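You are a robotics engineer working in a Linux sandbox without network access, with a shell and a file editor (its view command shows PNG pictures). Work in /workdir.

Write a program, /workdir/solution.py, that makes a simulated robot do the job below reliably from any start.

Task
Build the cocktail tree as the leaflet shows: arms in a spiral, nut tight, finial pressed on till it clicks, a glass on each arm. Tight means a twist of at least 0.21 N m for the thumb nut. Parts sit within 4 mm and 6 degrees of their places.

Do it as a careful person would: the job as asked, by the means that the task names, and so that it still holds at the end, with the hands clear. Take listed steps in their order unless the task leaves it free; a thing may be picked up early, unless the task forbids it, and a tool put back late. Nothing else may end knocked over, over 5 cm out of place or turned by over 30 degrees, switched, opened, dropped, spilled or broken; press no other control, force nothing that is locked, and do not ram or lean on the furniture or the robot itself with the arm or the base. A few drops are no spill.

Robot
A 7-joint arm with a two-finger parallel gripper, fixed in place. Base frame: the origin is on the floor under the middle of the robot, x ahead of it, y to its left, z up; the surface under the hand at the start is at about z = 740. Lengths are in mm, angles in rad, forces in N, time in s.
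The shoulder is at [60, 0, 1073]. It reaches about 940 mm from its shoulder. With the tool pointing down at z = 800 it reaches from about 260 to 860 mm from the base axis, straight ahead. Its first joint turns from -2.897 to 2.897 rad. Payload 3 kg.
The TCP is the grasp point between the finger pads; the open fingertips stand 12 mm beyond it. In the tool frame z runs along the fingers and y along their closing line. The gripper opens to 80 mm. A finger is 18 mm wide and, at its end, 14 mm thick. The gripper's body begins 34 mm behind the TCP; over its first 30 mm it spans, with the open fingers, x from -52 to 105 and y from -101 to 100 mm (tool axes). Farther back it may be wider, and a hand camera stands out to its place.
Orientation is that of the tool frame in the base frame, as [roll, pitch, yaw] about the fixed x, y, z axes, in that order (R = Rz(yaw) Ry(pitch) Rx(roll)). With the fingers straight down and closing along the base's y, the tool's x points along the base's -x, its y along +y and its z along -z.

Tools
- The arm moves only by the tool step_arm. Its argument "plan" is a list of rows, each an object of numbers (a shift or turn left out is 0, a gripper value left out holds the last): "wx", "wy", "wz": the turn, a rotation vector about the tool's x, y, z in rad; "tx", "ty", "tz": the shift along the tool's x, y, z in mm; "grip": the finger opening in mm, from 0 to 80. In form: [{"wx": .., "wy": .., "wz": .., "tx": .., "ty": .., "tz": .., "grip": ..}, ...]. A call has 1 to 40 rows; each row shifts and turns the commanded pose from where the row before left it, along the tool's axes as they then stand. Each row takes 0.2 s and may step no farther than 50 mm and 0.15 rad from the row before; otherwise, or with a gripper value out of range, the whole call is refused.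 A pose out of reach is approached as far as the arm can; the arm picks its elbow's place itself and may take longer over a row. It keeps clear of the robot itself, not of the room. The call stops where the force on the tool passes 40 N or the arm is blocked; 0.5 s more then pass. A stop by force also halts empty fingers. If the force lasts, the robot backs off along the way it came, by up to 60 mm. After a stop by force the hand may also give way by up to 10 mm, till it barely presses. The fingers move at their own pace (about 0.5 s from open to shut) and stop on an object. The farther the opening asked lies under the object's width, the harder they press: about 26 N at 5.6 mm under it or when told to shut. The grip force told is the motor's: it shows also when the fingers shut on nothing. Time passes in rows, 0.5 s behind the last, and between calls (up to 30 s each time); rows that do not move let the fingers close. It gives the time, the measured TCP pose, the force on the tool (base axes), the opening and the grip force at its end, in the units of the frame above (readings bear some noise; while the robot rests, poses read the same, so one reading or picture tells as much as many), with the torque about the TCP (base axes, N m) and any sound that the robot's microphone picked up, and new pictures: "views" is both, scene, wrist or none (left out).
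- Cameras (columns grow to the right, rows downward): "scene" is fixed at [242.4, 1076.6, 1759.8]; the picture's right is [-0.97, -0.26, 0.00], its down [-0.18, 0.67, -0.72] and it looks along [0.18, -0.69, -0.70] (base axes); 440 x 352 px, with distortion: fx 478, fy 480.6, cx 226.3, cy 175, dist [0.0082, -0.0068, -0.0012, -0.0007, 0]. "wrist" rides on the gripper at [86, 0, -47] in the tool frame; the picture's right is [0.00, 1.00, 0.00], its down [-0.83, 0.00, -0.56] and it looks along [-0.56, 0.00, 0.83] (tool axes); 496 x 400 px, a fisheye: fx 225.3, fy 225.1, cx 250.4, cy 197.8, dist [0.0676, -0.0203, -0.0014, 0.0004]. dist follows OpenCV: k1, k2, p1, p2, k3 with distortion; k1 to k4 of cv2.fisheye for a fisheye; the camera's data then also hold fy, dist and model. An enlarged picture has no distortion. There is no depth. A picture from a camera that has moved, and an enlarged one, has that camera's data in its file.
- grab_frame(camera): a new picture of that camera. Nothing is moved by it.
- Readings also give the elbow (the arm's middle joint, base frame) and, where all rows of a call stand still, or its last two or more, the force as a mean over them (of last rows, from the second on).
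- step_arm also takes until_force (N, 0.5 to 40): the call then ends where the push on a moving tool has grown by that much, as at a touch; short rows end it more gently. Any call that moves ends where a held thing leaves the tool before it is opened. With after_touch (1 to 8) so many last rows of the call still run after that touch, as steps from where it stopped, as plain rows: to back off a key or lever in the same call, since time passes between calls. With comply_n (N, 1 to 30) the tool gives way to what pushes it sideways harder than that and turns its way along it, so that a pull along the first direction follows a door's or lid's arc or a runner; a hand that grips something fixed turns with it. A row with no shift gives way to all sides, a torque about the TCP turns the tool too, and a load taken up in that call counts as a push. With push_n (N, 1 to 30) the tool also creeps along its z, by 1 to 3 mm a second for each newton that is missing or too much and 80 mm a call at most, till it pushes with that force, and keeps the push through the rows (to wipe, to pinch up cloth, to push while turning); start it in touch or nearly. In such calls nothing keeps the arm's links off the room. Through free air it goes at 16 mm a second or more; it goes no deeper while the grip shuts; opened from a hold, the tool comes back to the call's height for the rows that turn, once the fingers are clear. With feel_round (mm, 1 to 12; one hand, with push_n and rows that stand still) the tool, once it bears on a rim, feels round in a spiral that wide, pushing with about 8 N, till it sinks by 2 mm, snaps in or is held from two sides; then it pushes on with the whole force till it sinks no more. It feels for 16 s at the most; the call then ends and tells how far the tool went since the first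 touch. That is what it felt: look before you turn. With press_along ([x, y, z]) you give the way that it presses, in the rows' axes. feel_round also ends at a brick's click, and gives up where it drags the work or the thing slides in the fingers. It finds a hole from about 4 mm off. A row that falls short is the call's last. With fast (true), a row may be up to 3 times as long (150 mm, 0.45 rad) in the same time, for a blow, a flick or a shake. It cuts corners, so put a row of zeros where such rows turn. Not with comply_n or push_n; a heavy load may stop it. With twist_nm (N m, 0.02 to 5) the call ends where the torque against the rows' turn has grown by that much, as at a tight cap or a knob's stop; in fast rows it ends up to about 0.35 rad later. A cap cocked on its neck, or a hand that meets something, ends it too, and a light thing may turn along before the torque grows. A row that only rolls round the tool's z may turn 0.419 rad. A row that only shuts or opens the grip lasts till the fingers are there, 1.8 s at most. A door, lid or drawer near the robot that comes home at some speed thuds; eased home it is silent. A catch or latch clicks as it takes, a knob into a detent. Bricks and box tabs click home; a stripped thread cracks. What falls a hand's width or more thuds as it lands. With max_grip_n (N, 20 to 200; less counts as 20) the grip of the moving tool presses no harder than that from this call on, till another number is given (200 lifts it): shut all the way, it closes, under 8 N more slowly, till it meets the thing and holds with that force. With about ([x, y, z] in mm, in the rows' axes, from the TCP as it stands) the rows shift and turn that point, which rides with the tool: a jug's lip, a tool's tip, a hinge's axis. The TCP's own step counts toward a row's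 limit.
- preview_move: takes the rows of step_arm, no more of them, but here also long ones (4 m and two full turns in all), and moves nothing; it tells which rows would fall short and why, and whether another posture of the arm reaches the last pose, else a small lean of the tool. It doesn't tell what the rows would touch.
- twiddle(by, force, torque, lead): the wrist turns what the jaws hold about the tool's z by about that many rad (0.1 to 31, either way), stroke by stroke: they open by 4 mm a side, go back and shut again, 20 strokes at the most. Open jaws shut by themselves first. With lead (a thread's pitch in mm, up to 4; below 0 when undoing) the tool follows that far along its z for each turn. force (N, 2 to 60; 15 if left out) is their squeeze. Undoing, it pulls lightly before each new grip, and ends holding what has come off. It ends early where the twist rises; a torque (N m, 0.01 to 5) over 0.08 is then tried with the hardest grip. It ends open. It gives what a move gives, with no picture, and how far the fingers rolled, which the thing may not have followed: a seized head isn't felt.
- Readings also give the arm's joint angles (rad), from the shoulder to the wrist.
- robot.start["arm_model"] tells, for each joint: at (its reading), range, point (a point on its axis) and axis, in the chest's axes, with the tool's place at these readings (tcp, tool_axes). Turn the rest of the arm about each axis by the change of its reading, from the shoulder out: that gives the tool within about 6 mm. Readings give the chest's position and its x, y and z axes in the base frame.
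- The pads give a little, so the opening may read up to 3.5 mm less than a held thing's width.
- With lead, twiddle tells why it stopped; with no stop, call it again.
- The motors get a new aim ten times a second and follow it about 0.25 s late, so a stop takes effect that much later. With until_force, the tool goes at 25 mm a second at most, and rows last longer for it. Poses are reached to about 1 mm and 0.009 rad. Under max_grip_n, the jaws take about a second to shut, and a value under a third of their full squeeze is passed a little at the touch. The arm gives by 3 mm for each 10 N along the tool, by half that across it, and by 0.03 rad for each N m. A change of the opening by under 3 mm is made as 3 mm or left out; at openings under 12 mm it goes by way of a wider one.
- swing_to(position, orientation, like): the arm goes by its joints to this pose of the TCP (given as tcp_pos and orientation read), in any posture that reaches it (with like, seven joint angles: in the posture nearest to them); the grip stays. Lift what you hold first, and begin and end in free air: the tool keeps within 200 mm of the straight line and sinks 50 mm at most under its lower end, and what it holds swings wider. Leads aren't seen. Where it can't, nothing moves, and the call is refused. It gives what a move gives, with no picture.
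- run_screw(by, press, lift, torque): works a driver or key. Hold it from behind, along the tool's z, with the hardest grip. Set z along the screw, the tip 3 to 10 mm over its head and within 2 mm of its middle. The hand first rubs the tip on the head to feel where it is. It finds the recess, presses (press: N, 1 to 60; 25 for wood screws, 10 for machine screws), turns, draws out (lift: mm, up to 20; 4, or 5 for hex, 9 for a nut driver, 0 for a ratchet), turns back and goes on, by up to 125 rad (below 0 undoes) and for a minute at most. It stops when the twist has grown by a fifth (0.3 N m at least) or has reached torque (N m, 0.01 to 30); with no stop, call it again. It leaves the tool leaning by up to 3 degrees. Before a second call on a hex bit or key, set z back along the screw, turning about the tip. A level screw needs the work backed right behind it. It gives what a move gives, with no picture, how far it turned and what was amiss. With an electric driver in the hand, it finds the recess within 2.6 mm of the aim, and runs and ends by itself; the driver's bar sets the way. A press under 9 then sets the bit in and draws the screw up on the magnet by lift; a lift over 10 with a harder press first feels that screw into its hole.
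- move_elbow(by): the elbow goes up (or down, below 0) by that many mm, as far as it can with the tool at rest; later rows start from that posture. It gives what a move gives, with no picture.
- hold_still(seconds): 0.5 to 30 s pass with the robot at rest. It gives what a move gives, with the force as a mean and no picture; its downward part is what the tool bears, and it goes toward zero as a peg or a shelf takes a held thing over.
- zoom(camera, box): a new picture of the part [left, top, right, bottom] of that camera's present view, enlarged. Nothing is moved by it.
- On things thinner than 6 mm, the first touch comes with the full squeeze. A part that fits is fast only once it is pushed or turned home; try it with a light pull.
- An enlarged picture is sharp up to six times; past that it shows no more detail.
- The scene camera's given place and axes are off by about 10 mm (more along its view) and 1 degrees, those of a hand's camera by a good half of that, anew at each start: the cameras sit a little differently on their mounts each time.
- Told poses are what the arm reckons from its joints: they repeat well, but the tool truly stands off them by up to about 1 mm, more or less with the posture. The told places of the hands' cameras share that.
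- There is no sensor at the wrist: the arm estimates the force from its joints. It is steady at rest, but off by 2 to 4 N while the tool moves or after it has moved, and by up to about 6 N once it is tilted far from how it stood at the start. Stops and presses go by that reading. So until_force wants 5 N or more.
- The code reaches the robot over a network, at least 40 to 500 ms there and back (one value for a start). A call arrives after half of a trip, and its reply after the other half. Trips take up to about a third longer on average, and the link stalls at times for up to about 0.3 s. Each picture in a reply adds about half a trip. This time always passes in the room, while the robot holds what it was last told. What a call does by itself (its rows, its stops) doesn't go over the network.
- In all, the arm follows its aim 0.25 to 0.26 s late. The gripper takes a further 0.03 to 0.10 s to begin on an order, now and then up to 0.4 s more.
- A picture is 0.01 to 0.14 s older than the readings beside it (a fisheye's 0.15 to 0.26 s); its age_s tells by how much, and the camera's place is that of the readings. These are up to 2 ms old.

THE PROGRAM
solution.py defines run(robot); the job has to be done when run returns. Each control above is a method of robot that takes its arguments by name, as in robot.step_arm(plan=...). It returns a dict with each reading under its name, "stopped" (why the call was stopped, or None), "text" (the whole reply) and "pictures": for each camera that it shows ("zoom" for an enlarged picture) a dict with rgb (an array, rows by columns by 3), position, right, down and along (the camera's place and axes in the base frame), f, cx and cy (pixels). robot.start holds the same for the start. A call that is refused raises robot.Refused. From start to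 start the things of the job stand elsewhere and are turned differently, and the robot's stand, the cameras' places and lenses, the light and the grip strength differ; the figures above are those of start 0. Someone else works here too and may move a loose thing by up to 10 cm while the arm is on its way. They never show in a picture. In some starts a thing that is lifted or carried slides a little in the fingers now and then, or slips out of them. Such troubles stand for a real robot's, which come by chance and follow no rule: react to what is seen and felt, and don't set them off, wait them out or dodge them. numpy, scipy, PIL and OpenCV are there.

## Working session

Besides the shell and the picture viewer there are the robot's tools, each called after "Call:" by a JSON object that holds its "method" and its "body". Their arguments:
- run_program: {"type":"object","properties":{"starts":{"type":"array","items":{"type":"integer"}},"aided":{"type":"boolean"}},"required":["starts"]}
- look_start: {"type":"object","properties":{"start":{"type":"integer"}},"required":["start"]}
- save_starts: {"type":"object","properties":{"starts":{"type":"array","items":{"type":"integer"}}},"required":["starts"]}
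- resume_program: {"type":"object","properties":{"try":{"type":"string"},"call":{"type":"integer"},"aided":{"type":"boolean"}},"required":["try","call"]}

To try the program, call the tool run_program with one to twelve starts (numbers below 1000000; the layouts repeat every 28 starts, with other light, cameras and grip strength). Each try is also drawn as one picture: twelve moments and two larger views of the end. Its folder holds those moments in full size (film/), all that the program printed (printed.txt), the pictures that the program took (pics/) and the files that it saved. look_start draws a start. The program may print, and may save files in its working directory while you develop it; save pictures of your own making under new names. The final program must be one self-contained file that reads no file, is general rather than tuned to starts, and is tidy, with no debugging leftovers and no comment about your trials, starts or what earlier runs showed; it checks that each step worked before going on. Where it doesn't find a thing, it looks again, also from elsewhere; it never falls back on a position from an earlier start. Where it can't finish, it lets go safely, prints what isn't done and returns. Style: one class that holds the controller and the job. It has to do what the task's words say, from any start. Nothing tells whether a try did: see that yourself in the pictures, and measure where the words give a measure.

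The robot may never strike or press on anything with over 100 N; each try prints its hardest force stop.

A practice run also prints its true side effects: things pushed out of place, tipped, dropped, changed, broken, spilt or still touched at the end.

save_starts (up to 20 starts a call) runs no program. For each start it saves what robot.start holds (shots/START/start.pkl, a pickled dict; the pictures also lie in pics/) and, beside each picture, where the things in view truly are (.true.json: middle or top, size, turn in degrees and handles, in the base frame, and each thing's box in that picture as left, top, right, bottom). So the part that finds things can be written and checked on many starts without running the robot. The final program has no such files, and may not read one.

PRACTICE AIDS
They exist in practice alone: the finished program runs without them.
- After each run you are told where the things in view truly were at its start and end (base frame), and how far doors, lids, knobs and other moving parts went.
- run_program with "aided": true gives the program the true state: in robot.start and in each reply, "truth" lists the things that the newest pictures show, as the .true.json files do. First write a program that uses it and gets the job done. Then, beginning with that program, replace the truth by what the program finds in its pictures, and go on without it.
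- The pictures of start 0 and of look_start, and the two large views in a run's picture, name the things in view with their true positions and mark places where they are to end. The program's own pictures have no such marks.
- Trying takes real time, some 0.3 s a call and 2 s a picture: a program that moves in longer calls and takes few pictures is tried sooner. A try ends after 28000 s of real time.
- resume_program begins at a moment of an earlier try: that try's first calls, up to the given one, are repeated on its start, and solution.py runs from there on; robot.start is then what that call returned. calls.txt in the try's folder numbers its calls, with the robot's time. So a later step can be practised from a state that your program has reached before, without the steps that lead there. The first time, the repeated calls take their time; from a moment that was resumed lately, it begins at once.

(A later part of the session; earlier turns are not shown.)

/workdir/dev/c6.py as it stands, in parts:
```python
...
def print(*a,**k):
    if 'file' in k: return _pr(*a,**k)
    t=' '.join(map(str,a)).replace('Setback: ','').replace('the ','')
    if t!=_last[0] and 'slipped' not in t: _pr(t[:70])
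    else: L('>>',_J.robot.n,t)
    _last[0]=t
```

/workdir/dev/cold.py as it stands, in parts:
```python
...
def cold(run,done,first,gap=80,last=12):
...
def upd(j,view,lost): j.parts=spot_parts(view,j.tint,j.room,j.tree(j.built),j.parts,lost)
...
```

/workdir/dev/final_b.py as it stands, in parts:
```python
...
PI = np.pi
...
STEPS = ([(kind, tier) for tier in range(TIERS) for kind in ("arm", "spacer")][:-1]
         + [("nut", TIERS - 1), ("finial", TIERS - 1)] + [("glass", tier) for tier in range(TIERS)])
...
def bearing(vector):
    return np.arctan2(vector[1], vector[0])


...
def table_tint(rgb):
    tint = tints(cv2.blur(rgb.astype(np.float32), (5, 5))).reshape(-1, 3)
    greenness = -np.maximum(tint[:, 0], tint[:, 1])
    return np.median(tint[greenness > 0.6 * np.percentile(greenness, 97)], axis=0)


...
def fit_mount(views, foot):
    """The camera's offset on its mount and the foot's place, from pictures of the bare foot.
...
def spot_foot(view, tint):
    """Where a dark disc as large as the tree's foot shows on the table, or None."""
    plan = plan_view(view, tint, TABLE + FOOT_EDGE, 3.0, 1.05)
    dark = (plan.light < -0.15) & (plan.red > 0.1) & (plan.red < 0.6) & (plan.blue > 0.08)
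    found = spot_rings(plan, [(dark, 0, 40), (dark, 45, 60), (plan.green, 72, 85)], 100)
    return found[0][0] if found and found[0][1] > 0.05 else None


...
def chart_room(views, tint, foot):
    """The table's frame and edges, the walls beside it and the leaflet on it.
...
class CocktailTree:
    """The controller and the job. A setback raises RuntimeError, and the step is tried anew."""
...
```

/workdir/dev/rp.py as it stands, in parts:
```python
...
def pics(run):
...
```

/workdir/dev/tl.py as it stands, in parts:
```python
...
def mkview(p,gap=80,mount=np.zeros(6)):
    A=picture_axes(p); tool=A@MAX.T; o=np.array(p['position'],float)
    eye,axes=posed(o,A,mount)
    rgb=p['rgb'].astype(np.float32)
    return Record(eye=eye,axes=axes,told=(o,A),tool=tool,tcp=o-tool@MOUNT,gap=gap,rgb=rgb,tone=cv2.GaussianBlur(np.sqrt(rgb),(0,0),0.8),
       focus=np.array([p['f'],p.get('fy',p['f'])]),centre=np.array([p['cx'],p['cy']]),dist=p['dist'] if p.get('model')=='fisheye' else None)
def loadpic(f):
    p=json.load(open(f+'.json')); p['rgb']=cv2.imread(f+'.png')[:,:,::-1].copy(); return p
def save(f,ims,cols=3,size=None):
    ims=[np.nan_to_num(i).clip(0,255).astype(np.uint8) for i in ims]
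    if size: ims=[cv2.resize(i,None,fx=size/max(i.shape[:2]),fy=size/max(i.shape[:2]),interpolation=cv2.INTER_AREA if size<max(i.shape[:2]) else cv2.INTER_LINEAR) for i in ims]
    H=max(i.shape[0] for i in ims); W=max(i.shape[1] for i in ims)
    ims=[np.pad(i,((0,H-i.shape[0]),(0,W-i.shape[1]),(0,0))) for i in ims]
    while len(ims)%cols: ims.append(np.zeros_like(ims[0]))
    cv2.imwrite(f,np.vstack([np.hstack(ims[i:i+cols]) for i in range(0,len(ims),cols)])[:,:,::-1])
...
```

View /workdir/runs/044_start2813/film.png

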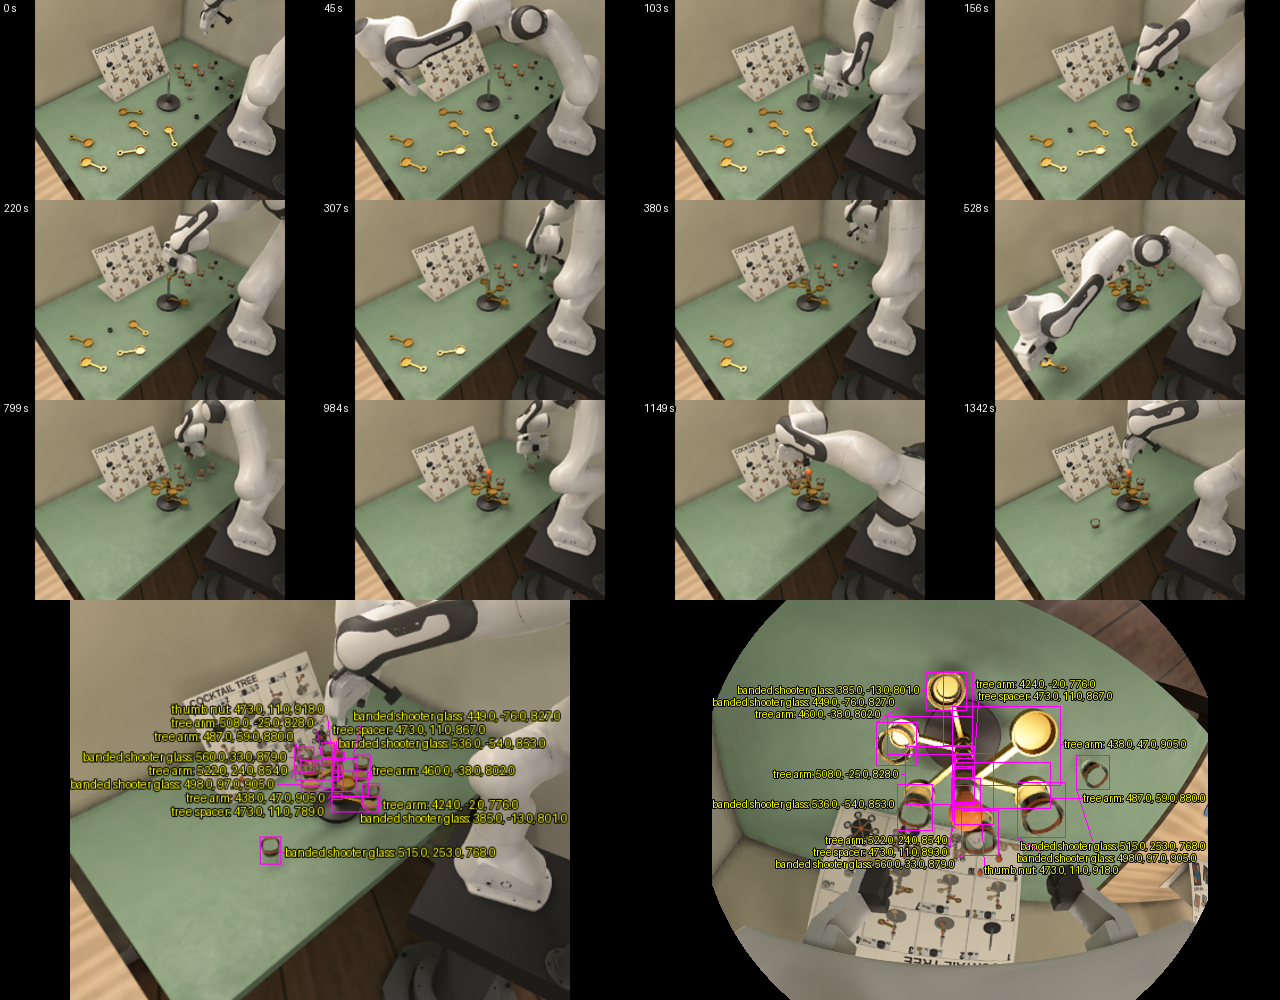

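```bash
cd /workdir && cat dev/mkcold.py; echo ------; cat dev/cold.py | cut -c1-200; echo ------; cat dev/harness.py | cut -c1-200; echo -----; cat dev/mk.py; ls runs/044_start2813/pics | tail -40 | tr '\n' ' '
```

```text
exec(open('/workdir/dev/cold.py').read())
import base64
out={}
for s,(done,first) in CASES.items():
    j,P,W=cold(f'027_start{s}',done,first)
    for n,f in W[-22:-10]: upd(j,mkview(loadpic(f),80,j.mount),None)
    j.parts=[p for p in j.parts if p.kind!=STEPS[done][0]]
    j.lens['rgb']=j.lens['rgb'].astype(np.uint8)
    out[s]=vars(j)
open('/workdir/dev/c5.py','w').write(f'''COLD={base64.b64encode(pickle.dumps(out))!r}
def run(robot):
    global _J
    S=pickle.loads(base64.b64decode(COLD)); r=robot.start
    st=min(S.values(),key=lambda s:abs(bearing(s['foot']-SHOULDER)-bearing(np.array(r['tcp_pos'])-SHOULDER)))
    j=_J=CocktailTree.__new__(CocktailTree); vars(j).update(st); j.robot=Spy(robot,0); j.reply=r
    q=r['joint angles']; j.yaw=q[0]+q[2]-q[6]; j.adopt_pose()
    try:
        j.persist(j.refind_tree); j.persist(j.do_step,*STEPS[len(j.built)]); print('DONE',j.built[-1])
    except RuntimeError as e: print('FAILED',e)
    j.persist(j.recover); j.persist(j.withdraw)
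''')
print({s:round(float(bearing(v['foot']-SHOULDER)),2) for s,v in out.items()})
------
# rebuilds a controller state from the pictures of a clean run
exec(open('/workdir/dev/rp.py').read())
exec(open('/workdir/src/d_room.py').read()); exec(open('/workdir/src/e_ctl.py').read())
def cold(run,done,first,gap=80,last=12):
    P=pics(run); j=CocktailTree.__new__(CocktailTree)
    lens=loadpic(f'/workdir/runs/{run}/pics/000_wrist'); j.lens=lens; j.tint=table_tint(lens['rgb'])
    cache=f'/workdir/runs/{run}/cold.pkl'
    Z=[f for n,f in sorted(P.items()) if f.endswith('zoom')]; W=[(n,f) for n,f in sorted(P.items()) if f.endswith('wrist')]
    if os.path.exists(cache): j.mount,j.foot,j.room=pickle.load(open(cache,'rb'))
    else:
        z0=min(n for n,f in P.items() if f.endswith('zoom'))
        foot=spot_foot(mkview(([lens]+[loadpic(f) for n,f in W if n<z0])[-1]),j.tint)
        j.mount,j.foot,ok=fit_mount([mkview(loadpic(f)) for f in Z[:5]],foot)
        z6=sorted(n for n,f in P.items() if f.endswith('zoom'))[6]
        j.room=chart_room([mkview(loadpic(f),80,j.mount) for n,f in W if z0<n<z6-3],j.tint,j.foot)
        pickle.dump((j.mount,j.foot,j.room),open(cache,'wb'))
    j.first_angle=np.radians(first); j.built=STEPS[:done]; j.parts=[]; j.doubted=[]; j.balked=[]; j.held=None
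    j.at_tree=j.clicked=j.fell_short=False; j.yaw=bearing(j.foot-SHOULDER); j.tilt=0.
    return j,P,W
CASES={20:(18,150),21:(10,-165),23:(9,-165),25:(11,-120)}
def upd(j,view,lost): j.parts=spot_parts(view,j.tint,j.room,j.tree(j.built),j.parts,lost)
def terms(j,position,yaw,tilt,opening,columns):
    balls,reach=j.body_at(position,yaw,tilt,opening)
    return np.array([column_gaps(columns,balls).min(),room_gaps(j.room,balls).min()-6,reach,18+40*wrist_bend(position,hand_axes(yaw,tilt))])
------


# ===== dev harness
import pickle, base64, os, time, sys
np.set_printoptions(suppress=True,precision=2,linewidth=200)
os.makedirs('fits',exist_ok=True)
_log=open('log.txt','w',buffering=1)
def L(*a): print(*a,file=_log)
_STD=('time_s','tcp_pos','orientation','ft_force','moment','finger_gap','grip_force','joint angles','elbow','chest','joints allow','mean force')
class Spy:
    def __init__(s,r,n=0): s._r=r; s.n=n; s.start=r.start; s.Refused=r.Refused
    def __getattr__(s,k):
        f=getattr(s._r,k)
        def g(**kw):
            try: r=f(**kw)
            except s.Refused as e:
                L('REFUSED',k,e); raise
            s.n+=1
            if k not in('zoom','grab_frame','preview_move'):
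                fr=sys._getframe(1); names=[]
                while fr and len(names)<9:
                    names.append(fr.f_code.co_name); fr=fr.f_back
                names=[n for n in names if n not in('call','follow','move','persist','build','run','do_step','w','<module>','custom')][:3]
                ex=[l for l in r['text'].split('\n') if l and not l.startswith(_STD+('stops so far','stopped'))]
                L(f"{s.n} t{r['time_s']:.0f} {'<'.join(names)} p{r['tcp_pos']} F{r['ft_force']} Mz{r['moment'][2]} g{r['finger_gap']} e{(r['elbow']-SHOULDER)@heading(bearing(r['tcp_pos']-SHOULDER)+PI/
            return r
        return g
def _draw(view,items,text='',size=420):
    im=view.rgb.astype(np.uint8); P=[]
    for outline,o,A in items:
        e=seen_edges(view,outline,o,A); P.append(project(view,o+e[:,:3]@A.T))
    P=np.vstack(P); k=size/max(im.shape[:2])
    im=cv2.resize(im,None,fx=k,fy=k,interpolation=cv2.INTER_AREA)
    for p in ((P+.5)*k-.5).clip(-1e3,1e3): cv2.circle(im,(int(p[0]*16),int(p[1]*16)),12,(0,255,255),-1,cv2.LINE_AA,4)
    cv2.putText(im,text,(3,28),0,.45,(255,255,0),1); return im[:,:,::-1]
_locate=locate; _J=None; _best={}
def locate(views,outline,origin,axes,ranges,*a,**k):
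    r=_locate(views,outline,origin,axes,ranges,*a,**k)
    name=getattr(outline,'__name__','x').replace('_outline',''); key=(_J.robot.n,name)
    if r.share>=_best.get(key,-1):
        _best[key]=r.share
        d=(r.origin-origin)@axes; w=Rotation.from_matrix(axes.T@r.axes).as_rotvec()
        L(f'   fit {_J.robot.n} {name} {sys._getframe(1).f_code.co_name} share {r.share:.2f} at {r.origin} d{d} w{np.round(w*57.3,1)}')
        cv2.imwrite(f'fits/{_J.robot.n:03d}_{name}.jpg',_draw(views[0],[(outline,r.origin,r.axes)],f'{r.share:.2f} {np.round(d,1)}'))
        if KEEP:
            v=dict(vars(views[0])); v['rgb']=cv2.imencode('.png',v['rgb'].astype(np.uint8))[1]; v.pop('tone')
            pickle.dump((v,origin,axes,ranges,a,k),open(f'fits/{_J.robot.n:03d}_{name}.pkl','wb'))
    return r
def _state(j): return {k:v for k,v in vars(j).items() if k not in('robot',)}
_persist=CocktailTree.persist
def _p(self,action,*a):
    L('==',self.robot.n,action.__name__,a,time.strftime('%M:%S'))
    pickle.dump(_state(self),open(f'state_{self.robot.n}.pkl','wb'))
    if STOP and (action.__name__,*a)==STOP: raise SystemExit
    r=_persist(self,action,*a)
    if action.__name__=='survey':
        L('mount',self.mount*[1,1,1,57,57,57],'foot',self.foot,'first',np.degrees(self.first_angle),'room',self.room.low,self.room.high,np.degrees(bearing(self.room.axes[:,0])),self.room.walls,self.ro
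        L(' '.join(f'{p.kind[:2]}({p.place[0]:.0f},{p.place[1]:.0f}){p.score:.2f}' for p in self.parts))
    return r
CocktailTree.persist=_p
_tw=CocktailTree.twist_stood
def _tw2(self):
    r=_tw(self); L('TWIST %.2f'%r); return r
CocktailTree.twist_stood=_tw2
_print=print
def print(*a,**k):
    if 'file' not in k: _print('>>',_J.robot.n,*a,file=_log); _print(_J.robot.n,*a)
    else: _print(*a,**k)
def run(robot):
    global _J
    try:
        if STATE is None:
            _J=CocktailTree(Spy(robot)); _J.build()
        else:
            _J=CocktailTree.__new__(CocktailTree); vars(_J).update(pickle.loads(base64.b64decode(STATE))); _J.robot=Spy(robot,CALL); _J.fell_short=False
            for p in _J.parts+_J.doubted: vars(p).setdefault('tipped',False)
            custom(_J)
    except SystemExit: pass
def custom(j):
    for step in STEPS:
        if step not in j.built: j.persist(j.do_step,*step)
-----
# usage: mk.py final | mk.py [stop=expr] [from=try:call] [custom=file] [keep=0]
import sys,base64,glob
src=''.join(open(f).read().rstrip('\n')+'\n\n\n' for f in sorted(glob.glob('/workdir/src/?_*.py'))).rstrip('\n')+'\n'
while '\n\n\n\n' in src: src=src.replace('\n\n\n\n','\n\n\n')
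if sys.argv[1:]!=['final']:
    o=dict(a.split('=',1) for a in sys.argv[1:])
    src+=open('/workdir/dev/harness.py').read()+f"STOP={o.get('stop')}\nKEEP={o.get('keep',1)}\n"
    if 'from' in o:
        t,c=o['from'].split(':'); f=glob.glob(f'/workdir/runs/{t}*/state_{c}.pkl')[0]
        src+=f"CALL={c}\nSTATE={base64.b64encode(open(f,'rb').read())!r}\n"
    else: src+="STATE=None\n"
    if 'custom' in o: src+=open(o['custom']).read()
open('/workdir/solution.py','w').write(src); compile(src,'s','exec')
595_zoom.json 595_zoom.png 596_zoom.json 596_zoom.png 609_zoom.json 609_zoom.png 610_zoom.json 610_zoom.png 624_zoom.json 624_zoom.png 625_zoom.json 625_zoom.png 638_zoom.json 638_zoom.png 639_zoom.json 639_zoom.png 653_zoom.json 653_zoom.png 654_zoom.json 654_zoom.png 669_zoom.json 669_zoom.png 670_zoom.json 670_zoom.png 684_zoom.json 684_zoom.png 685_zoom.json 685_zoom.png 697_zoom.json 697_zoom.png 698_zoom.json 698_zoom.png 712_zoom.json 712_zoom.png 713_zoom.json 713_zoom.png 726_zoom.json 726_zoom.png 727_zoom.json 727_zoom.png 
```

```bash
cd /workdir && grep -n "" runs/044_start2813/calls.txt | sed -n '500,560p' | cut -d: -f2 | awk '{printf "%s:%s ", $1, $4}'; echo; cat dev/mkres.py; cat dev/off.py
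```

```text
500:zoom 501:zoom 502:move_elbow 503:step_arm 504:move_elbow 505:step_arm 506:step_arm 507:step_arm 508:step_arm 509:move_elbow 510:step_arm 511:move_elbow 512:step_arm 513:move_elbow 514:zoom 515:zoom 516:move_elbow 517:step_arm 518:move_elbow 519:step_arm 520:step_arm 521:move_elbow 522:step_arm 523:move_elbow 524:step_arm 525:move_elbow 526:zoom 527:zoom 528:move_elbow 529:step_arm 530:move_elbow 531:step_arm 532:step_arm 533:step_arm 534:move_elbow 535:step_arm 536:move_elbow 537:step_arm 538:move_elbow 539:zoom 540:zoom 541:move_elbow 542:step_arm 543:move_elbow 544:step_arm 545:step_arm 546:step_arm 547:move_elbow 548:step_arm 549:move_elbow 550:step_arm 551:move_elbow 552:zoom 553:zoom 554:move_elbow 555:step_arm 556:move_elbow 557:step_arm 558:step_arm 559:step_arm 560:move_elbow 
# mkres.py run:call[:drop_last_built] ...  -> dev/c7.py (resume several saved states; chosen by tcp)
import sys,base64,glob
items=[]
for a in sys.argv[1:]:
    t,c,*k=a.split(':'); items.append((base64.b64encode(open(glob.glob(f'/workdir/runs/{t}/state_{c}.pkl')[0],'rb').read()),int(c),int(k[0]) if k else 0))
open('/workdir/dev/c7.py','w').write(f'RES={items!r}\n'+'''
def run(robot):
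    global _J
    S=[(pickle.loads(base64.b64decode(b)),c,k) for b,c,k in RES]
    st,c,k=min(S,key=lambda s:np.linalg.norm(np.array(s[0]['reply']['tcp_pos'])-robot.start['tcp_pos']))
    j=_J=CocktailTree.__new__(CocktailTree); vars(j).update(st); j.robot=Spy(robot,c); j.doubted=[]; j.balked=[]
    if k: del j.built[-k:]
    try:
        j.persist(j.recover); j.persist(j.do_step,*STEPS[len(j.built)]); print('DONE',j.built[-1])
    except RuntimeError as e: print('FAILED',e)
    j.persist(j.recover); j.persist(j.withdraw)
''')
# offline access to the controller with a saved state
import glob,pickle,sys,time
for _f in sorted(glob.glob('/workdir/src/?_*.py')): exec(open(_f).read())
np.set_printoptions(suppress=True,precision=2,linewidth=200)
def state(run,call):
    j=CocktailTree.__new__(CocktailTree); vars(j).update(pickle.load(open(glob.glob(f'/workdir/runs/{run}*/state_{call}.pkl')[0],'rb'))); return j
```

View /workdir/runs/044_start2817/film.png

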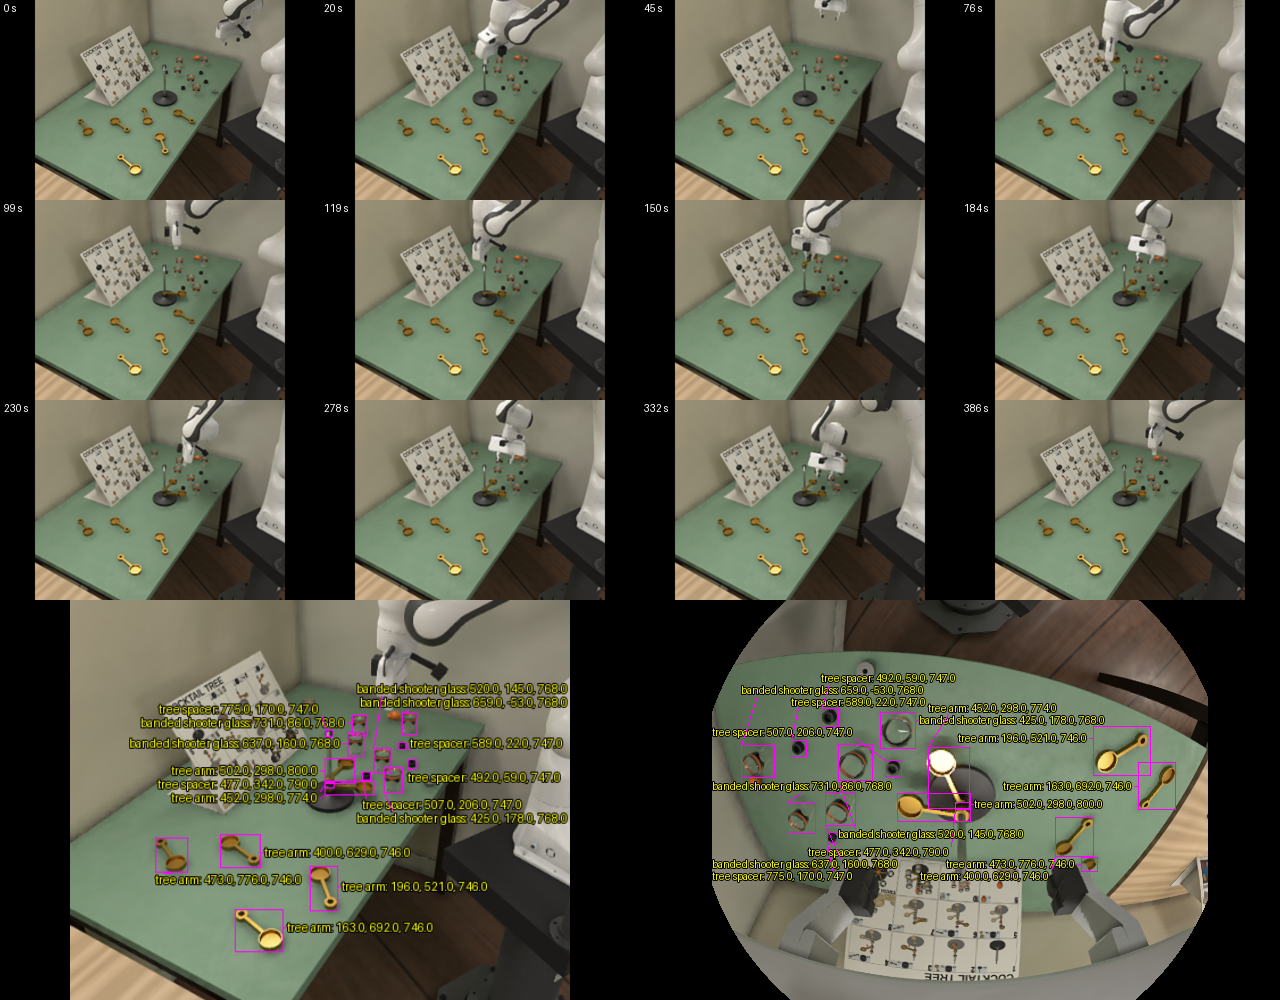

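```bash
cd /workdir && awk '{printf "%s:%s ", $1, $4}' runs/044_start2817/calls.txt | sed 's/step_arm/s/g'; echo; cat dev/mos.py; cat dev/rp.py | head -40; ls runs/044_start2817/pics/*.png | xargs -n1 basename | tr '\n' ' '
```

```text
1:s 2:s 3:zoom 4:s 5:zoom 6:s 7:zoom 8:s 9:zoom 10:s 11:zoom 12:s 13:zoom 14:s 15:grab_frame 16:s 17:grab_frame 18:s 19:grab_frame 20:s 21:grab_frame 22:s 23:grab_frame 24:s 25:zoom 26:s 27:s 28:s 29:s 30:s 31:zoom 32:s 33:zoom 34:s 35:s 36:s 37:zoom 38:s 39:s 40:s 41:zoom 42:s 43:s 44:s 45:zoom 46:s 47:swing_to 48:s 49:grab_frame 50:s 51:zoom 52:s 53:s 54:s 55:s 56:s 57:zoom 58:s 59:zoom 60:s 61:s 62:s 63:s 64:s 65:s 66:zoom 67:s 68:grab_frame 69:s 70:zoom 71:s 72:s 73:s 74:s 75:s 76:zoom 77:s 78:zoom 79:s 80:s 81:s 82:zoom 83:s 84:s 85:s 86:zoom 87:s 88:s 89:s 90:zoom 91:s 92:grab_frame 93:s 94:zoom 95:s 96:s 97:s 98:grab_frame 99:s 100:grab_frame 101:s 102:zoom 103:s 104:s 105:s 106:grab_frame 107:s 108:grab_frame 109:s 110:zoom 111:s 112:s 113:s 114:grab_frame 115:s 116:grab_frame 117:s 118:zoom 119:s 120:s 121:s 122:grab_frame 123:s 124:grab_frame 125:s 126:zoom 127:s 128:s 129:s 130:grab_frame 131:s 132:grab_frame 133:s 134:zoom 135:s 136:s 137:s 138:grab_frame 139:s 140:grab_frame 141:s 142:zoom 143:s 144:s 145:s 146:grab_frame 147:s 148:grab_frame 149:s 150:zoom 151:s 152:s 153:s 154:grab_frame 155:s 156:grab_frame 157:s 158:zoom 159:s 160:s 161:s 162:grab_frame 163:s 164:grab_frame 165:s 166:zoom 167:s 168:s 169:s 170:grab_frame 171:s 172:grab_frame 173:s 174:zoom 175:s 176:zoom 177:s 178:s 179:s 180:grab_frame 181:s 182:grab_frame 183:s 184:zoom 185:s 186:zoom 187:s 188:s 189:s 190:grab_frame 191:s 192:grab_frame 193:s 194:zoom 195:s 196:s 197:s 198:grab_frame 199:s 200:grab_frame 201:s 202:grab_frame 203:s 
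# mosaic of the table from the last wide pictures: mos.py out run:call ...
exec(open('/workdir/dev/cold.py').read())
ims=[]
for a in sys.argv[2:]:
    run,call=a.split(':'); W=[w for w in wides(run) if int(call)-24<w[0]<=int(call)]; S=W[0][3]; room=S['room']
    x,y=np.meshgrid(np.arange(480,-270,-2.2),np.arange(630,-630,-2.2),indexing='ij')
    pts=room.origin+np.stack([x,y,x*0+8],-1)@room.axes.T; best=np.full(x.shape,1e9); im=np.zeros(x.shape+(3,))
    for n,f,v,_ in W:
        c=sample(v.rgb,project(v,pts)); d=apart(pts,v.eye)+1e4*(behind_hand(v,pts)|~np.isfinite(c[...,0])); m=d<best; im[m]=c[m]; best[m]=d[m]
    ims.append(cv2.putText(np.nan_to_num(im).astype(np.uint8),a,(3,14),0,.5,(255,255,0),1))
save(sys.argv[1],ims,2)
# replay helpers: pictures of a run by call number
exec(open('/workdir/dev/tl.py').read())
import re
def pics(run):
    d=glob.glob(f'/workdir/runs/{run}')[0]; calls=[l.split() for l in open(d+'/calls.txt')]
    out={}
    for name,kind in(('zoom','zoom'),('grab_frame','wrist')):
        ns=[int(c[0]) for c in calls if c[-1]==name]
        fs=sorted(f[:-5] for f in glob.glob(d+f'/pics/*_{kind}.json') if not f.endswith('true.json') and not os.path.basename(f).startswith('000'))
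        if len(ns)!=len(fs): print('mismatch',run,name,len(ns),len(fs))
        out.update(zip(ns,fs))
    return out
def fits(run):
    gap=80
    for l in open(glob.glob(f'/workdir/runs/{run}')[0]+'/log.txt'):
        m=re.search(r' g([\d.]+) e',l)
        if m: gap=float(m[1])
        m=re.match(r'\s+fit (\d+) (\w+) (\S+) share (\S+) at \[(.*?)\] d\[(.*?)\] w\[(.*?)\]',l)
        if m: yield Record(n=int(m[1]),kind=m[2],fn=m[3],share=float(m[4]),at=np.array(m[5].split(),float),d=np.array(m[6].split(),float),w=np.array(m[7].split(),float),gap=gap)
def mount_of(run): return pickle.load(open(sorted(glob.glob(f'/workdir/runs/{run}/state_*.pkl'),key=lambda f:int(f.split('_')[-1][:-4]))[-1],'rb'))['mount']
def gaps_of(run):
    out={}
    for l in open(f'/workdir/runs/{run}/log.txt'):
        m=re.match(r'(\d+) t.* g([\d.]+) e',l)
        if m: out[int(m[1])]=float(m[2])
    return out
def wides(run):
    P=pics(run); G=gaps_of(run); S=pickle.load(open(sorted(glob.glob(f'/workdir/runs/{run}/state_*.pkl'),key=lambda f:int(f.split('_')[-1][:-4]))[-1],'rb'))
    for n,f in sorted(P.items()):
        if f.endswith('wrist') and n>12:
            yield n,f,mkview(loadpic(f),G[max(k for k in G if k<n)],S['mount']),S
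000_scene.png 000_wrist.png 003_zoom.png 006_zoom.png 008_zoom.png 011_zoom.png 013_zoom.png 015_zoom.png 018_wrist.png 021_wrist.png 024_wrist.png 027_wrist.png 030_wrist.png 032_zoom.png 040_zoom.png 042_zoom.png 047_zoom.png 051_zoom.png 056_zoom.png 062_wrist.png 064_zoom.png 071_zoom.png 074_zoom.png 082_zoom.png 085_wrist.png 087_zoom.png 094_zoom.png 096_zoom.png 101_zoom.png 105_zoom.png 110_zoom.png 112_wrist.png 115_zoom.png 119_wrist.png 122_wrist.png 124_zoom.png 128_wrist.png 131_wrist.png 133_zoom.png 137_wrist.png 140_wrist.png 142_zoom.png 146_wrist.png 149_wrist.png 151_zoom.png 155_wrist.png 158_wrist.png 160_zoom.png 164_wrist.png 167_wrist.png 169_zoom.png 173_wrist.png 176_wrist.png 178_zoom.png 182_wrist.png 185_wrist.png 187_zoom.png 191_wrist.png 193_wrist.png 196_zoom.png 200_wrist.png 202_wrist.png 204_zoom.png 207_zoom.png 211_wrist.png 213_wrist.png 215_zoom.png 218_zoom.png 222_wrist.png 224_wrist.png 226_zoom.png 231_wrist.png 233_wrist.png 235_wrist.png 
```

```bash
cd /workdir && cat dev/tl.py | cut -c1-220; cat > dev/a1.py <<'E'
exec(open('/workdir/dev/cold.py').read())
run='044_start2817'
P=pics(run); j=CocktailTree.__new__(CocktailTree)
lens=loadpic(f'/workdir/runs/{run}/pics/000_wrist'); j.lens=lens; j.tint=table_tint(lens['rgb'])
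Z=[f for n,f in sorted(P.items()) if f.endswith('zoom')]; W=[(n,f) for n,f in sorted(P.items()) if f.endswith('wrist')]
foot=spot_foot(mkview(lens),j.tint)
j.mount,j.foot,ok=fit_mount([mkview(loadpic(f)) for f in Z[:5]],foot)
j.room=chart_room([mkview(loadpic(f),80,j.mount) for n,f in W[:4]],j.tint,j.foot)
j.first_angle=np.radians(-120); j.parts=[]
for n,f in W[:12]:
    j.built=STEPS[:(n>45)+(n>66)+(n>90)]
    upd(j,mkview(loadpic(f),80 if n<22 else 40,j.mount),None)
    print(n,' '.join(f'{p.kind[:2]}({p.place[0]:.0f},{p.place[1]:.0f}){p.score:.2f}' for p in j.parts if p.kind!='arm'))
E
python3 dev/a1.py
```

```text
import sys,glob,json,pickle,os
for _f in ('a_geom','b_fit','c_map'): exec(open(f'/workdir/src/{_f}.py').read())
np.set_printoptions(suppress=True,precision=2,linewidth=200)
MOUNT=np.array([85.8,0,-47.05]); MAX=np.array([[0,1,0],[-.82705,0,-.56213],[-.56213,0,.82705]]).T
def mkview(p,gap=80,mount=np.zeros(6)):
    A=picture_axes(p); tool=A@MAX.T; o=np.array(p['position'],float)
    eye,axes=posed(o,A,mount)
    rgb=p['rgb'].astype(np.float32)
    return Record(eye=eye,axes=axes,told=(o,A),tool=tool,tcp=o-tool@MOUNT,gap=gap,rgb=rgb,tone=cv2.GaussianBlur(np.sqrt(rgb),(0,0),0.8),
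       focus=np.array([p['f'],p.get('fy',p['f'])]),centre=np.array([p['cx'],p['cy']]),dist=p['dist'] if p.get('model')=='fisheye' else None)
def loadpic(f):
    p=json.load(open(f+'.json')); p['rgb']=cv2.imread(f+'.png')[:,:,::-1].copy(); return p
def save(f,ims,cols=3,size=None):
    ims=[np.nan_to_num(i).clip(0,255).astype(np.uint8) for i in ims]
    if size: ims=[cv2.resize(i,None,fx=size/max(i.shape[:2]),fy=size/max(i.shape[:2]),interpolation=cv2.INTER_AREA if size<max(i.shape[:2]) else cv2.INTER_LINEAR) for i in ims]
    H=max(i.shape[0] for i in ims); W=max(i.shape[1] for i in ims)
    ims=[np.pad(i,((0,H-i.shape[0]),(0,W-i.shape[1]),(0,0))) for i in ims]
    while len(ims)%cols: ims.append(np.zeros_like(ims[0]))
    cv2.imwrite(f,np.vstack([np.hstack(ims[i:i+cols]) for i in range(0,len(ims),cols)])[:,:,::-1])
def draw(view,items,text='',crop=False,size=400):
    im=view.rgb.astype(np.uint8).copy(); P=[]
    for outline,o,A in items:
        e=seen_edges(view,outline,o,A); P.append(project(view,o+e[:,:3]@A.T))
    P=np.vstack(P) if P else np.zeros((0,2))
    k=size/max(im.shape[:2]); off=np.zeros(2)
    if crop and len(P):
        lo,hi=P.min(0),P.max(0); h=(hi-lo).max()*.65+5; off=(lo+hi)/2-h; k=size/2/h
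    im=cv2.warpAffine(im,np.array([[k,0,-off[0]*k],[0,k,-off[1]*k]]),(size,size),flags=cv2.INTER_CUBIC)
    for p in (P-off)*k: cv2.circle(im,(int(p[0]*16),int(p[1]*16)),14,(0,255,255),-1,cv2.LINE_AA,4)
    cv2.putText(im,text,(3,14),0,.45,(255,255,0),1); return im
def loaddata(d):
    D=pickle.load(open(d+'/data.pkl','rb'))
    for k,v in list(D.items()):
            v=Record(**v); v.rgb=v.rgb.astype(np.float32); v.tone=cv2.GaussianBlur(np.sqrt(v.rgb),(0,0),0.8); D[k]=v
    return D
def rect(v,O,u,w,half,n=500,grid=5):
    O,u,w=map(lambda a:np.array(a,float),(O,u,w))
    g=(np.arange(n)-(n-1)/2)*2*half/n
    U,W=np.meshgrid(g,-g); im=np.nan_to_num(sample(v.rgb,project(v,O+U[...,None]*u+W[...,None]*w))).astype(np.uint8)
    ov=im.copy()
    for t in np.arange(-int(half/grid)*grid,half,grid):
        k=int(round((n-1)/2+t*n/2/half)); col=(255,0,0) if t==0 else (0,255,255)
        cv2.line(ov,(k,0),(k,n),col,1); cv2.line(ov,(0,k),(n,k),col,1)
    return cv2.addWeighted(im,.8,ov,.2,0)
def side(v,O,half,n=500,grid=5):
    d=np.array(O)-v.eye; u=np.array([d[1],-d[0],0]); return rect(v,O,u/np.linalg.norm(u),UP,half,n,grid)
def top(v,O,half,n=500,grid=5): return rect(v,O,[1,0,0],[0,1,0],half,n,grid)
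def truth(s):
    T={}
    for f in glob.glob(f'/workdir/shots/{s}/pics/*.true.json'):
        for t in json.load(open(f))['things']: T[tuple(t['centre'])]=t
    return list(T.values())
def fitdims(names,items,reaches=(2,1.5,1,.7,.5,.5,.4,.4),show=True):
    """items: (views, outline, origin, axes, spread6). Gauss-Newton on poses and global dimensions."""
    G=globals(); x=np.array([G[n] for n in names],float); P=[np.zeros(6) for _ in items]; nd=len(names); N=nd+6*len(items)
    def setd(x):
        for n,v in zip(names,x): G[n]=float(v)
    for reach in reaches:
        J=[];r=[];w=[]
        for k,(vs,ol,o,A,sp) in enumerate(items):
            for v in vs:
                setd(x); oo,AA=posed(o,A,P[k]); eye=(v.eye-oo)@AA; e=ol(eye); keep=~behind_hand(v,oo+e[:,:3]@AA.T,0.); 
                sc=pixels_per_mm(v,oo); px,nm=edge_pixels(v,e,oo,AA); off,st=nearest_contrast(v,px,nm,max(reach*sc,2))
                j=np.zeros((len(e),N))
                for i in range(nd):
                    y=x.copy(); y[i]+=1e-4; setd(y); e2=ol(eye)
                    if len(e2)==len(e): j[:,i]=np.sum((project(v,oo+e2[:,:3]@AA.T)-px)*nm,1)/1e-4
                setd(x)
                for i in range(6):
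                    o2,A2=posed(o,A,P[k]+1e-5*np.eye(6)[i]); j[:,nd+6*k+i]=np.sum((project(v,o2+e[:,:3]@A2.T)-px)*nm,1)/1e-5
                J.append(j/sc); r.append(off/sc); w.append(keep*st**2/(st**2+.09))
        J,r,w=map(np.concatenate,(J,r,w)); sp=np.r_[np.full(nd,5.),np.concatenate([np.maximum(i[4],1e-5) for i in items])]
        cur=np.r_[np.zeros(nd),np.concatenate(P)]; d=np.zeros(N); s=max(reach/3,.1)
        for wd in (3,2,1,1):
            W=w/(1+((r-J@d)/(wd*s))**2)/(3*s)**2; H=J.T@(J*W[:,None])+np.diag(sp**-2.); d=np.linalg.solve(H,J.T@(W*r)-cur/sp**2)
        x=x+d[:nd]; P=[p+d[nd+6*k:nd+6*k+6] for k,p in enumerate(P)]
    setd(x)
    if show: print({n:f'{v:.2f}±{e:.2f}' for n,v,e in zip(names,x,np.sqrt(np.diag(np.linalg.inv(H))))})
    return [posed(i[2],i[3],p) for i,p in zip(items,P)]
def loadfit(f):
    v,o,A,rg,a,k=pickle.load(open(f,'rb')); v=Record(**v); v.rgb=cv2.imdecode(v.rgb,1).astype(np.float32); v.tone=cv2.GaussianBlur(np.sqrt(v.rgb),(0,0),0.8); return v,o,A
def loadstate(run):
    return pickle.load(open(sorted(glob.glob(f'/workdir/runs/{run}*/state_*.pkl'),key=lambda f:int(f.split('_')[-1][:-4]))[-1],'rb'))
15 sp(508,208)0.99 gl(427,178)0.90 nu(390,76)0.79
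17 fi(755,-71)1.00 sp(705,201)1.00 sp(491,59)0.99 sp(589,23)0.98 sp(507,207)0.93 gl(427,178)0.90 gl(730,88)0.79 gl(520,148)0.75 gl(636,162)0.75 gl(658,-50)0.72 nu(387,77)0.69
19 fi(755,-71)1.00 sp(705,201)1.00 sp(491,59)0.99 sp(589,23)0.98 sp(507,207)0.93 gl(427,178)0.90 gl(730,88)0.79 gl(520,148)0.75 gl(636,162)0.75 gl(658,-50)0.72 nu(387,77)0.69
21 fi(750,-68)1.00 sp(494,58)1.00 sp(590,22)1.00 sp(705,201)1.00 sp(507,207)0.93 nu(384,80)0.92 gl(427,178)0.90 gl(912,167)0.79 gl(520,148)0.75 sp(774,170)0.74 gl(658,-51)0.73 gl(636,159)0.70 gl(730,87)0.61
23 fi(750,-68)1.00 sp(494,58)1.00 sp(590,22)1.00 sp(705,201)1.00 sp(507,207)0.93 nu(384,80)0.92 gl(427,178)0.90 gl(912,167)0.79 gl(520,148)0.75 sp(774,170)0.74 gl(658,-51)0.73 gl(636,159)0.70 gl(730,87)0.61
49 fi(750,-68)1.00 sp(494,58)1.00 sp(590,22)1.00 sp(705,201)1.00 sp(775,170)0.99 sp(507,207)0.93 nu(384,80)0.92 gl(427,178)0.90 gl(912,167)0.79 sp(513,150)0.76 gl(658,-51)0.73 gl(637,159)0.72 gl(730,87)0.61
68 fi(750,-68)1.00 sp(494,58)1.00 sp(590,22)1.00 sp(705,201)1.00 sp(775,170)0.99 sp(507,207)0.93 nu(384,80)0.92 gl(427,178)0.90 gl(912,167)0.79 sp(513,150)0.76 gl(658,-51)0.73 gl(637,159)0.72 gl(730,87)0.61
92 fi(750,-68)1.00 sp(494,58)1.00 sp(590,22)1.00 sp(705,201)1.00 sp(775,170)0.99 sp(507,207)0.93 nu(384,80)0.92 gl(427,178)0.90 gl(637,159)0.87 gl(912,167)0.79 sp(513,150)0.76 gl(658,-51)0.73 gl(730,87)0.61
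98 fi(750,-68)1.00 sp(494,58)1.00 sp(590,22)1.00 sp(705,201)1.00 sp(775,170)0.99 sp(507,207)0.93 nu(384,80)0.92 gl(427,178)0.90 gl(637,159)0.88 gl(912,167)0.79 sp(513,150)0.76 gl(658,-51)0.73 gl(730,87)0.61
100 fi(750,-68)1.00 sp(494,58)1.00 sp(590,22)1.00 sp(705,201)1.00 sp(775,170)0.99 sp(507,207)0.93 nu(384,80)0.92 gl(637,159)0.88 gl(912,167)0.79 gl(425,178)0.78 sp(513,150)0.76 gl(658,-51)0.73 gl(730,87)0.61
106 fi(750,-68)1.00 sp(590,22)1.00 sp(494,58)1.00 sp(705,201)1.00 sp(775,170)0.99 sp(507,206)0.97 nu(384,80)0.92 gl(637,159)0.88 gl(912,167)0.79 gl(425,178)0.78 sp(513,150)0.76 gl(658,-51)0.73 gl(730,87)0.61
108 fi(750,-68)1.00 sp(590,22)1.00 sp(494,58)1.00 sp(705,201)1.00 sp(775,170)0.99 sp(507,206)0.97 nu(384,80)0.92 gl(637,159)0.89 gl(912,167)0.79 gl(425,178)0.78 sp(513,150)0.76 gl(658,-51)0.73 gl(730,87)0.61
```

```bash
cd /workdir && for s in 2823 2819; do awk '{printf "%s:%s ", $1, $4}' runs/044_start$s/calls.txt | sed 's/step_arm/s/g;s/grab_frame/G/g;s/zoom/Z/g;s/move_elbow/E/g' | tr ' ' '\n' | sed -n '290,470p' | tr '\n' ' '; echo; echo; done; ls runs/044_start2819/film
```

```text
290:s 291:s 292:s 293:Z 294:s 295:G 296:s 297:Z 298:s 299:s 300:s 301:s 302:s 303:s 304:s 305:s 306:s 307:G 308:s 309:Z 310:s 311:s 312:s 313:s 314:s 315:Z 316:s 317:Z 318:s 319:s 320:s 321:s 322:Z 323:s 324:s 325:s 326:Z 327:s 328:s 329:s 330:Z 331:s 332:G 333:s 334:Z 335:s 336:Z 337:s 338:s 339:s 340:s 341:s 342:Z 343:s 344:Z 345:s 346:s 347:s 348:s 349:s 350:s 351:Z 352:s 353:s 354:twiddle 355:twiddle 356:twiddle 357:s 358:s 359:s 360:s 361:s 362:s 363:s 364:s 365:s 366:s 367:s 368:s 369:s 370:s 371:Z 372:s 373:G 374:s 375:Z 376:s 377:Z 378:s 379:s 380:s 381:s 382:E 383:s 384:Z 385:s 386:s 387:s 388:Z 389:s 390:s 391:s 392:s 393:Z 394:s 395:s 396:s 397:Z 398:s 399:s 400:s 401:s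 402:Z 403:s 404:s 405:s 406:s 407:s 408:Z 409:s 410:s 411:Z 412:s 413:s 414:s 415:s 416:s 417:Z 418:s 419:s 420:s 421:Z 422:s 423:s 424:s 425:s 426:Z 427:s 428:s 429:s 430:s 431:Z 432:s 433:s 434:s 435:s 436:s 437:s 438:Z 439:s 440:s 441:Z 442:s 443:s 444:s 445:s 446:s 447:Z 448:s 449:s 450:s 451:Z 452:s 453:s 454:s 455:s 456:Z 457:s 458:s 459:s 460:s 461:s 462:Z 463:s 464:s 465:s 466:s 467:Z 468:s 469:s 470:Z 

290:Z 291:s 292:Z 293:s 294:s 295:s 296:Z 297:s 298:s 299:s 300:s 301:Z 302:s 303:s 304:s 305:Z 306:s 307:E 308:G 309:s 310:Z 311:s 312:s 313:s 314:s 315:s 316:s 317:s 318:G 319:s 320:G 321:s 322:G 323:s 324:G 325:s 326:G 327:s 328:G 329:s 330:G 331:s 332:G 333:s 334:G 335:s 336:G 337:s 338:G 339:s 340:G 341:s 342:G 343:s 344:G 345:s 346:G 347:s 348:G 349:s 350:G 351:s 352:G 353:s 354:G 355:s 356:G 357:s 358:G 359:s 360:G 361:s 362:G 363:s 364:G 365:s 366:G 367:s 368:G 369:s 370:G 371:s 372:G 373:s 374:G 375:s 376:G 377:s 378:G 379:s 380:G 381:s 382:G 383:s 384:G 385:s 386:G 387:s 388:G 389:s 390:G 391:s 392:G 393:s 394:G 395:s 396:G 397:s 398:G 399:s 400:G 401:s 402:G 403:s 404:G 405:s 406:G 407:s 408:G 409:s 410:G 411:s 412:G 413:s 414:G 415:s 416:G 417:s 418:G 419:s 420:G 421:s 422:G 423:s 424:G 425:s 426:G 427:s 428:G 429:s 430:G 431:s 432:G 433:s 434:G 435:s 436:G 437:s 438:G 439:s 440:G 441:s 442:G 443:s 444:G 445:s 446:G 447:s 448:G 449:s 450:G 451:s 452:G 453:s 454:G 455:s 456:G 457:s 458:G 459:s 460:G 461:s 462:G 463:s 464:G 465:s 

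00_0s.png
01_43s.png
02_68s.png
03_123s.png
04_172s.png
05_216s.png
06_299s.png
07_376s.png
08_523s.png
09_739s.png
10_825s.png
11_953s.png
```

View /workdir/runs/044_start2819/film.png

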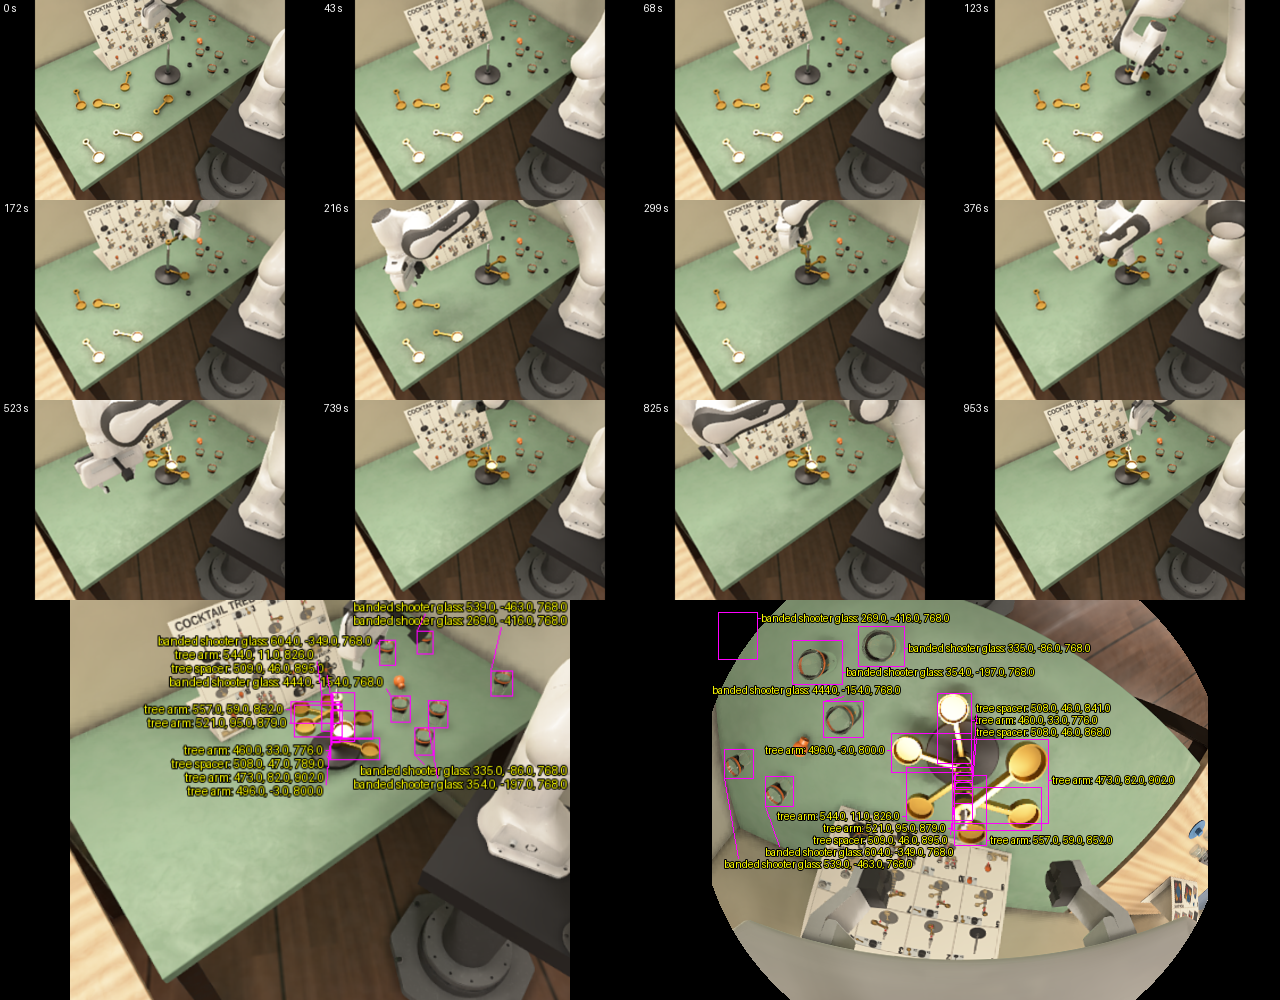

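```bash
cd /workdir && cat > dev/a2.py <<'E'
exec(open('/workdir/dev/rp.py').read())
P=pics('044_start2819'); ims=[]
for n in (308,310,318):
    v=mkview(loadpic(P[n])); print(n,v.tcp,np.degrees(bearing(v.tool[:,1])-PI/2)); ims.append(v.rgb)
save('v/m.png',ims,3,480)
E
python3 dev/a2.py; sed -n 306,320p runs/044_start2819/calls.txt
```

```text
308 [ 233.69 -272.56  914.22] -89.87875875131498
310 [ 233.88 -273.51  822.3 ] -90.22142836961372
318 [ 298.77 -261.84  919.95] -83.2956411671646
306 463.1 s step_arm
307 464.9 s move_elbow
308 465.0 s grab_frame
309 467.0 s step_arm
310 467.1 s zoom
311 468.3 s step_arm
312 470.7 s step_arm
313 471.5 s step_arm
314 472.5 s step_arm
315 474.0 s step_arm
316 474.8 s step_arm
317 475.7 s step_arm
318 475.8 s grab_frame
319 481.8 s step_arm
320 481.9 s grab_frame
```

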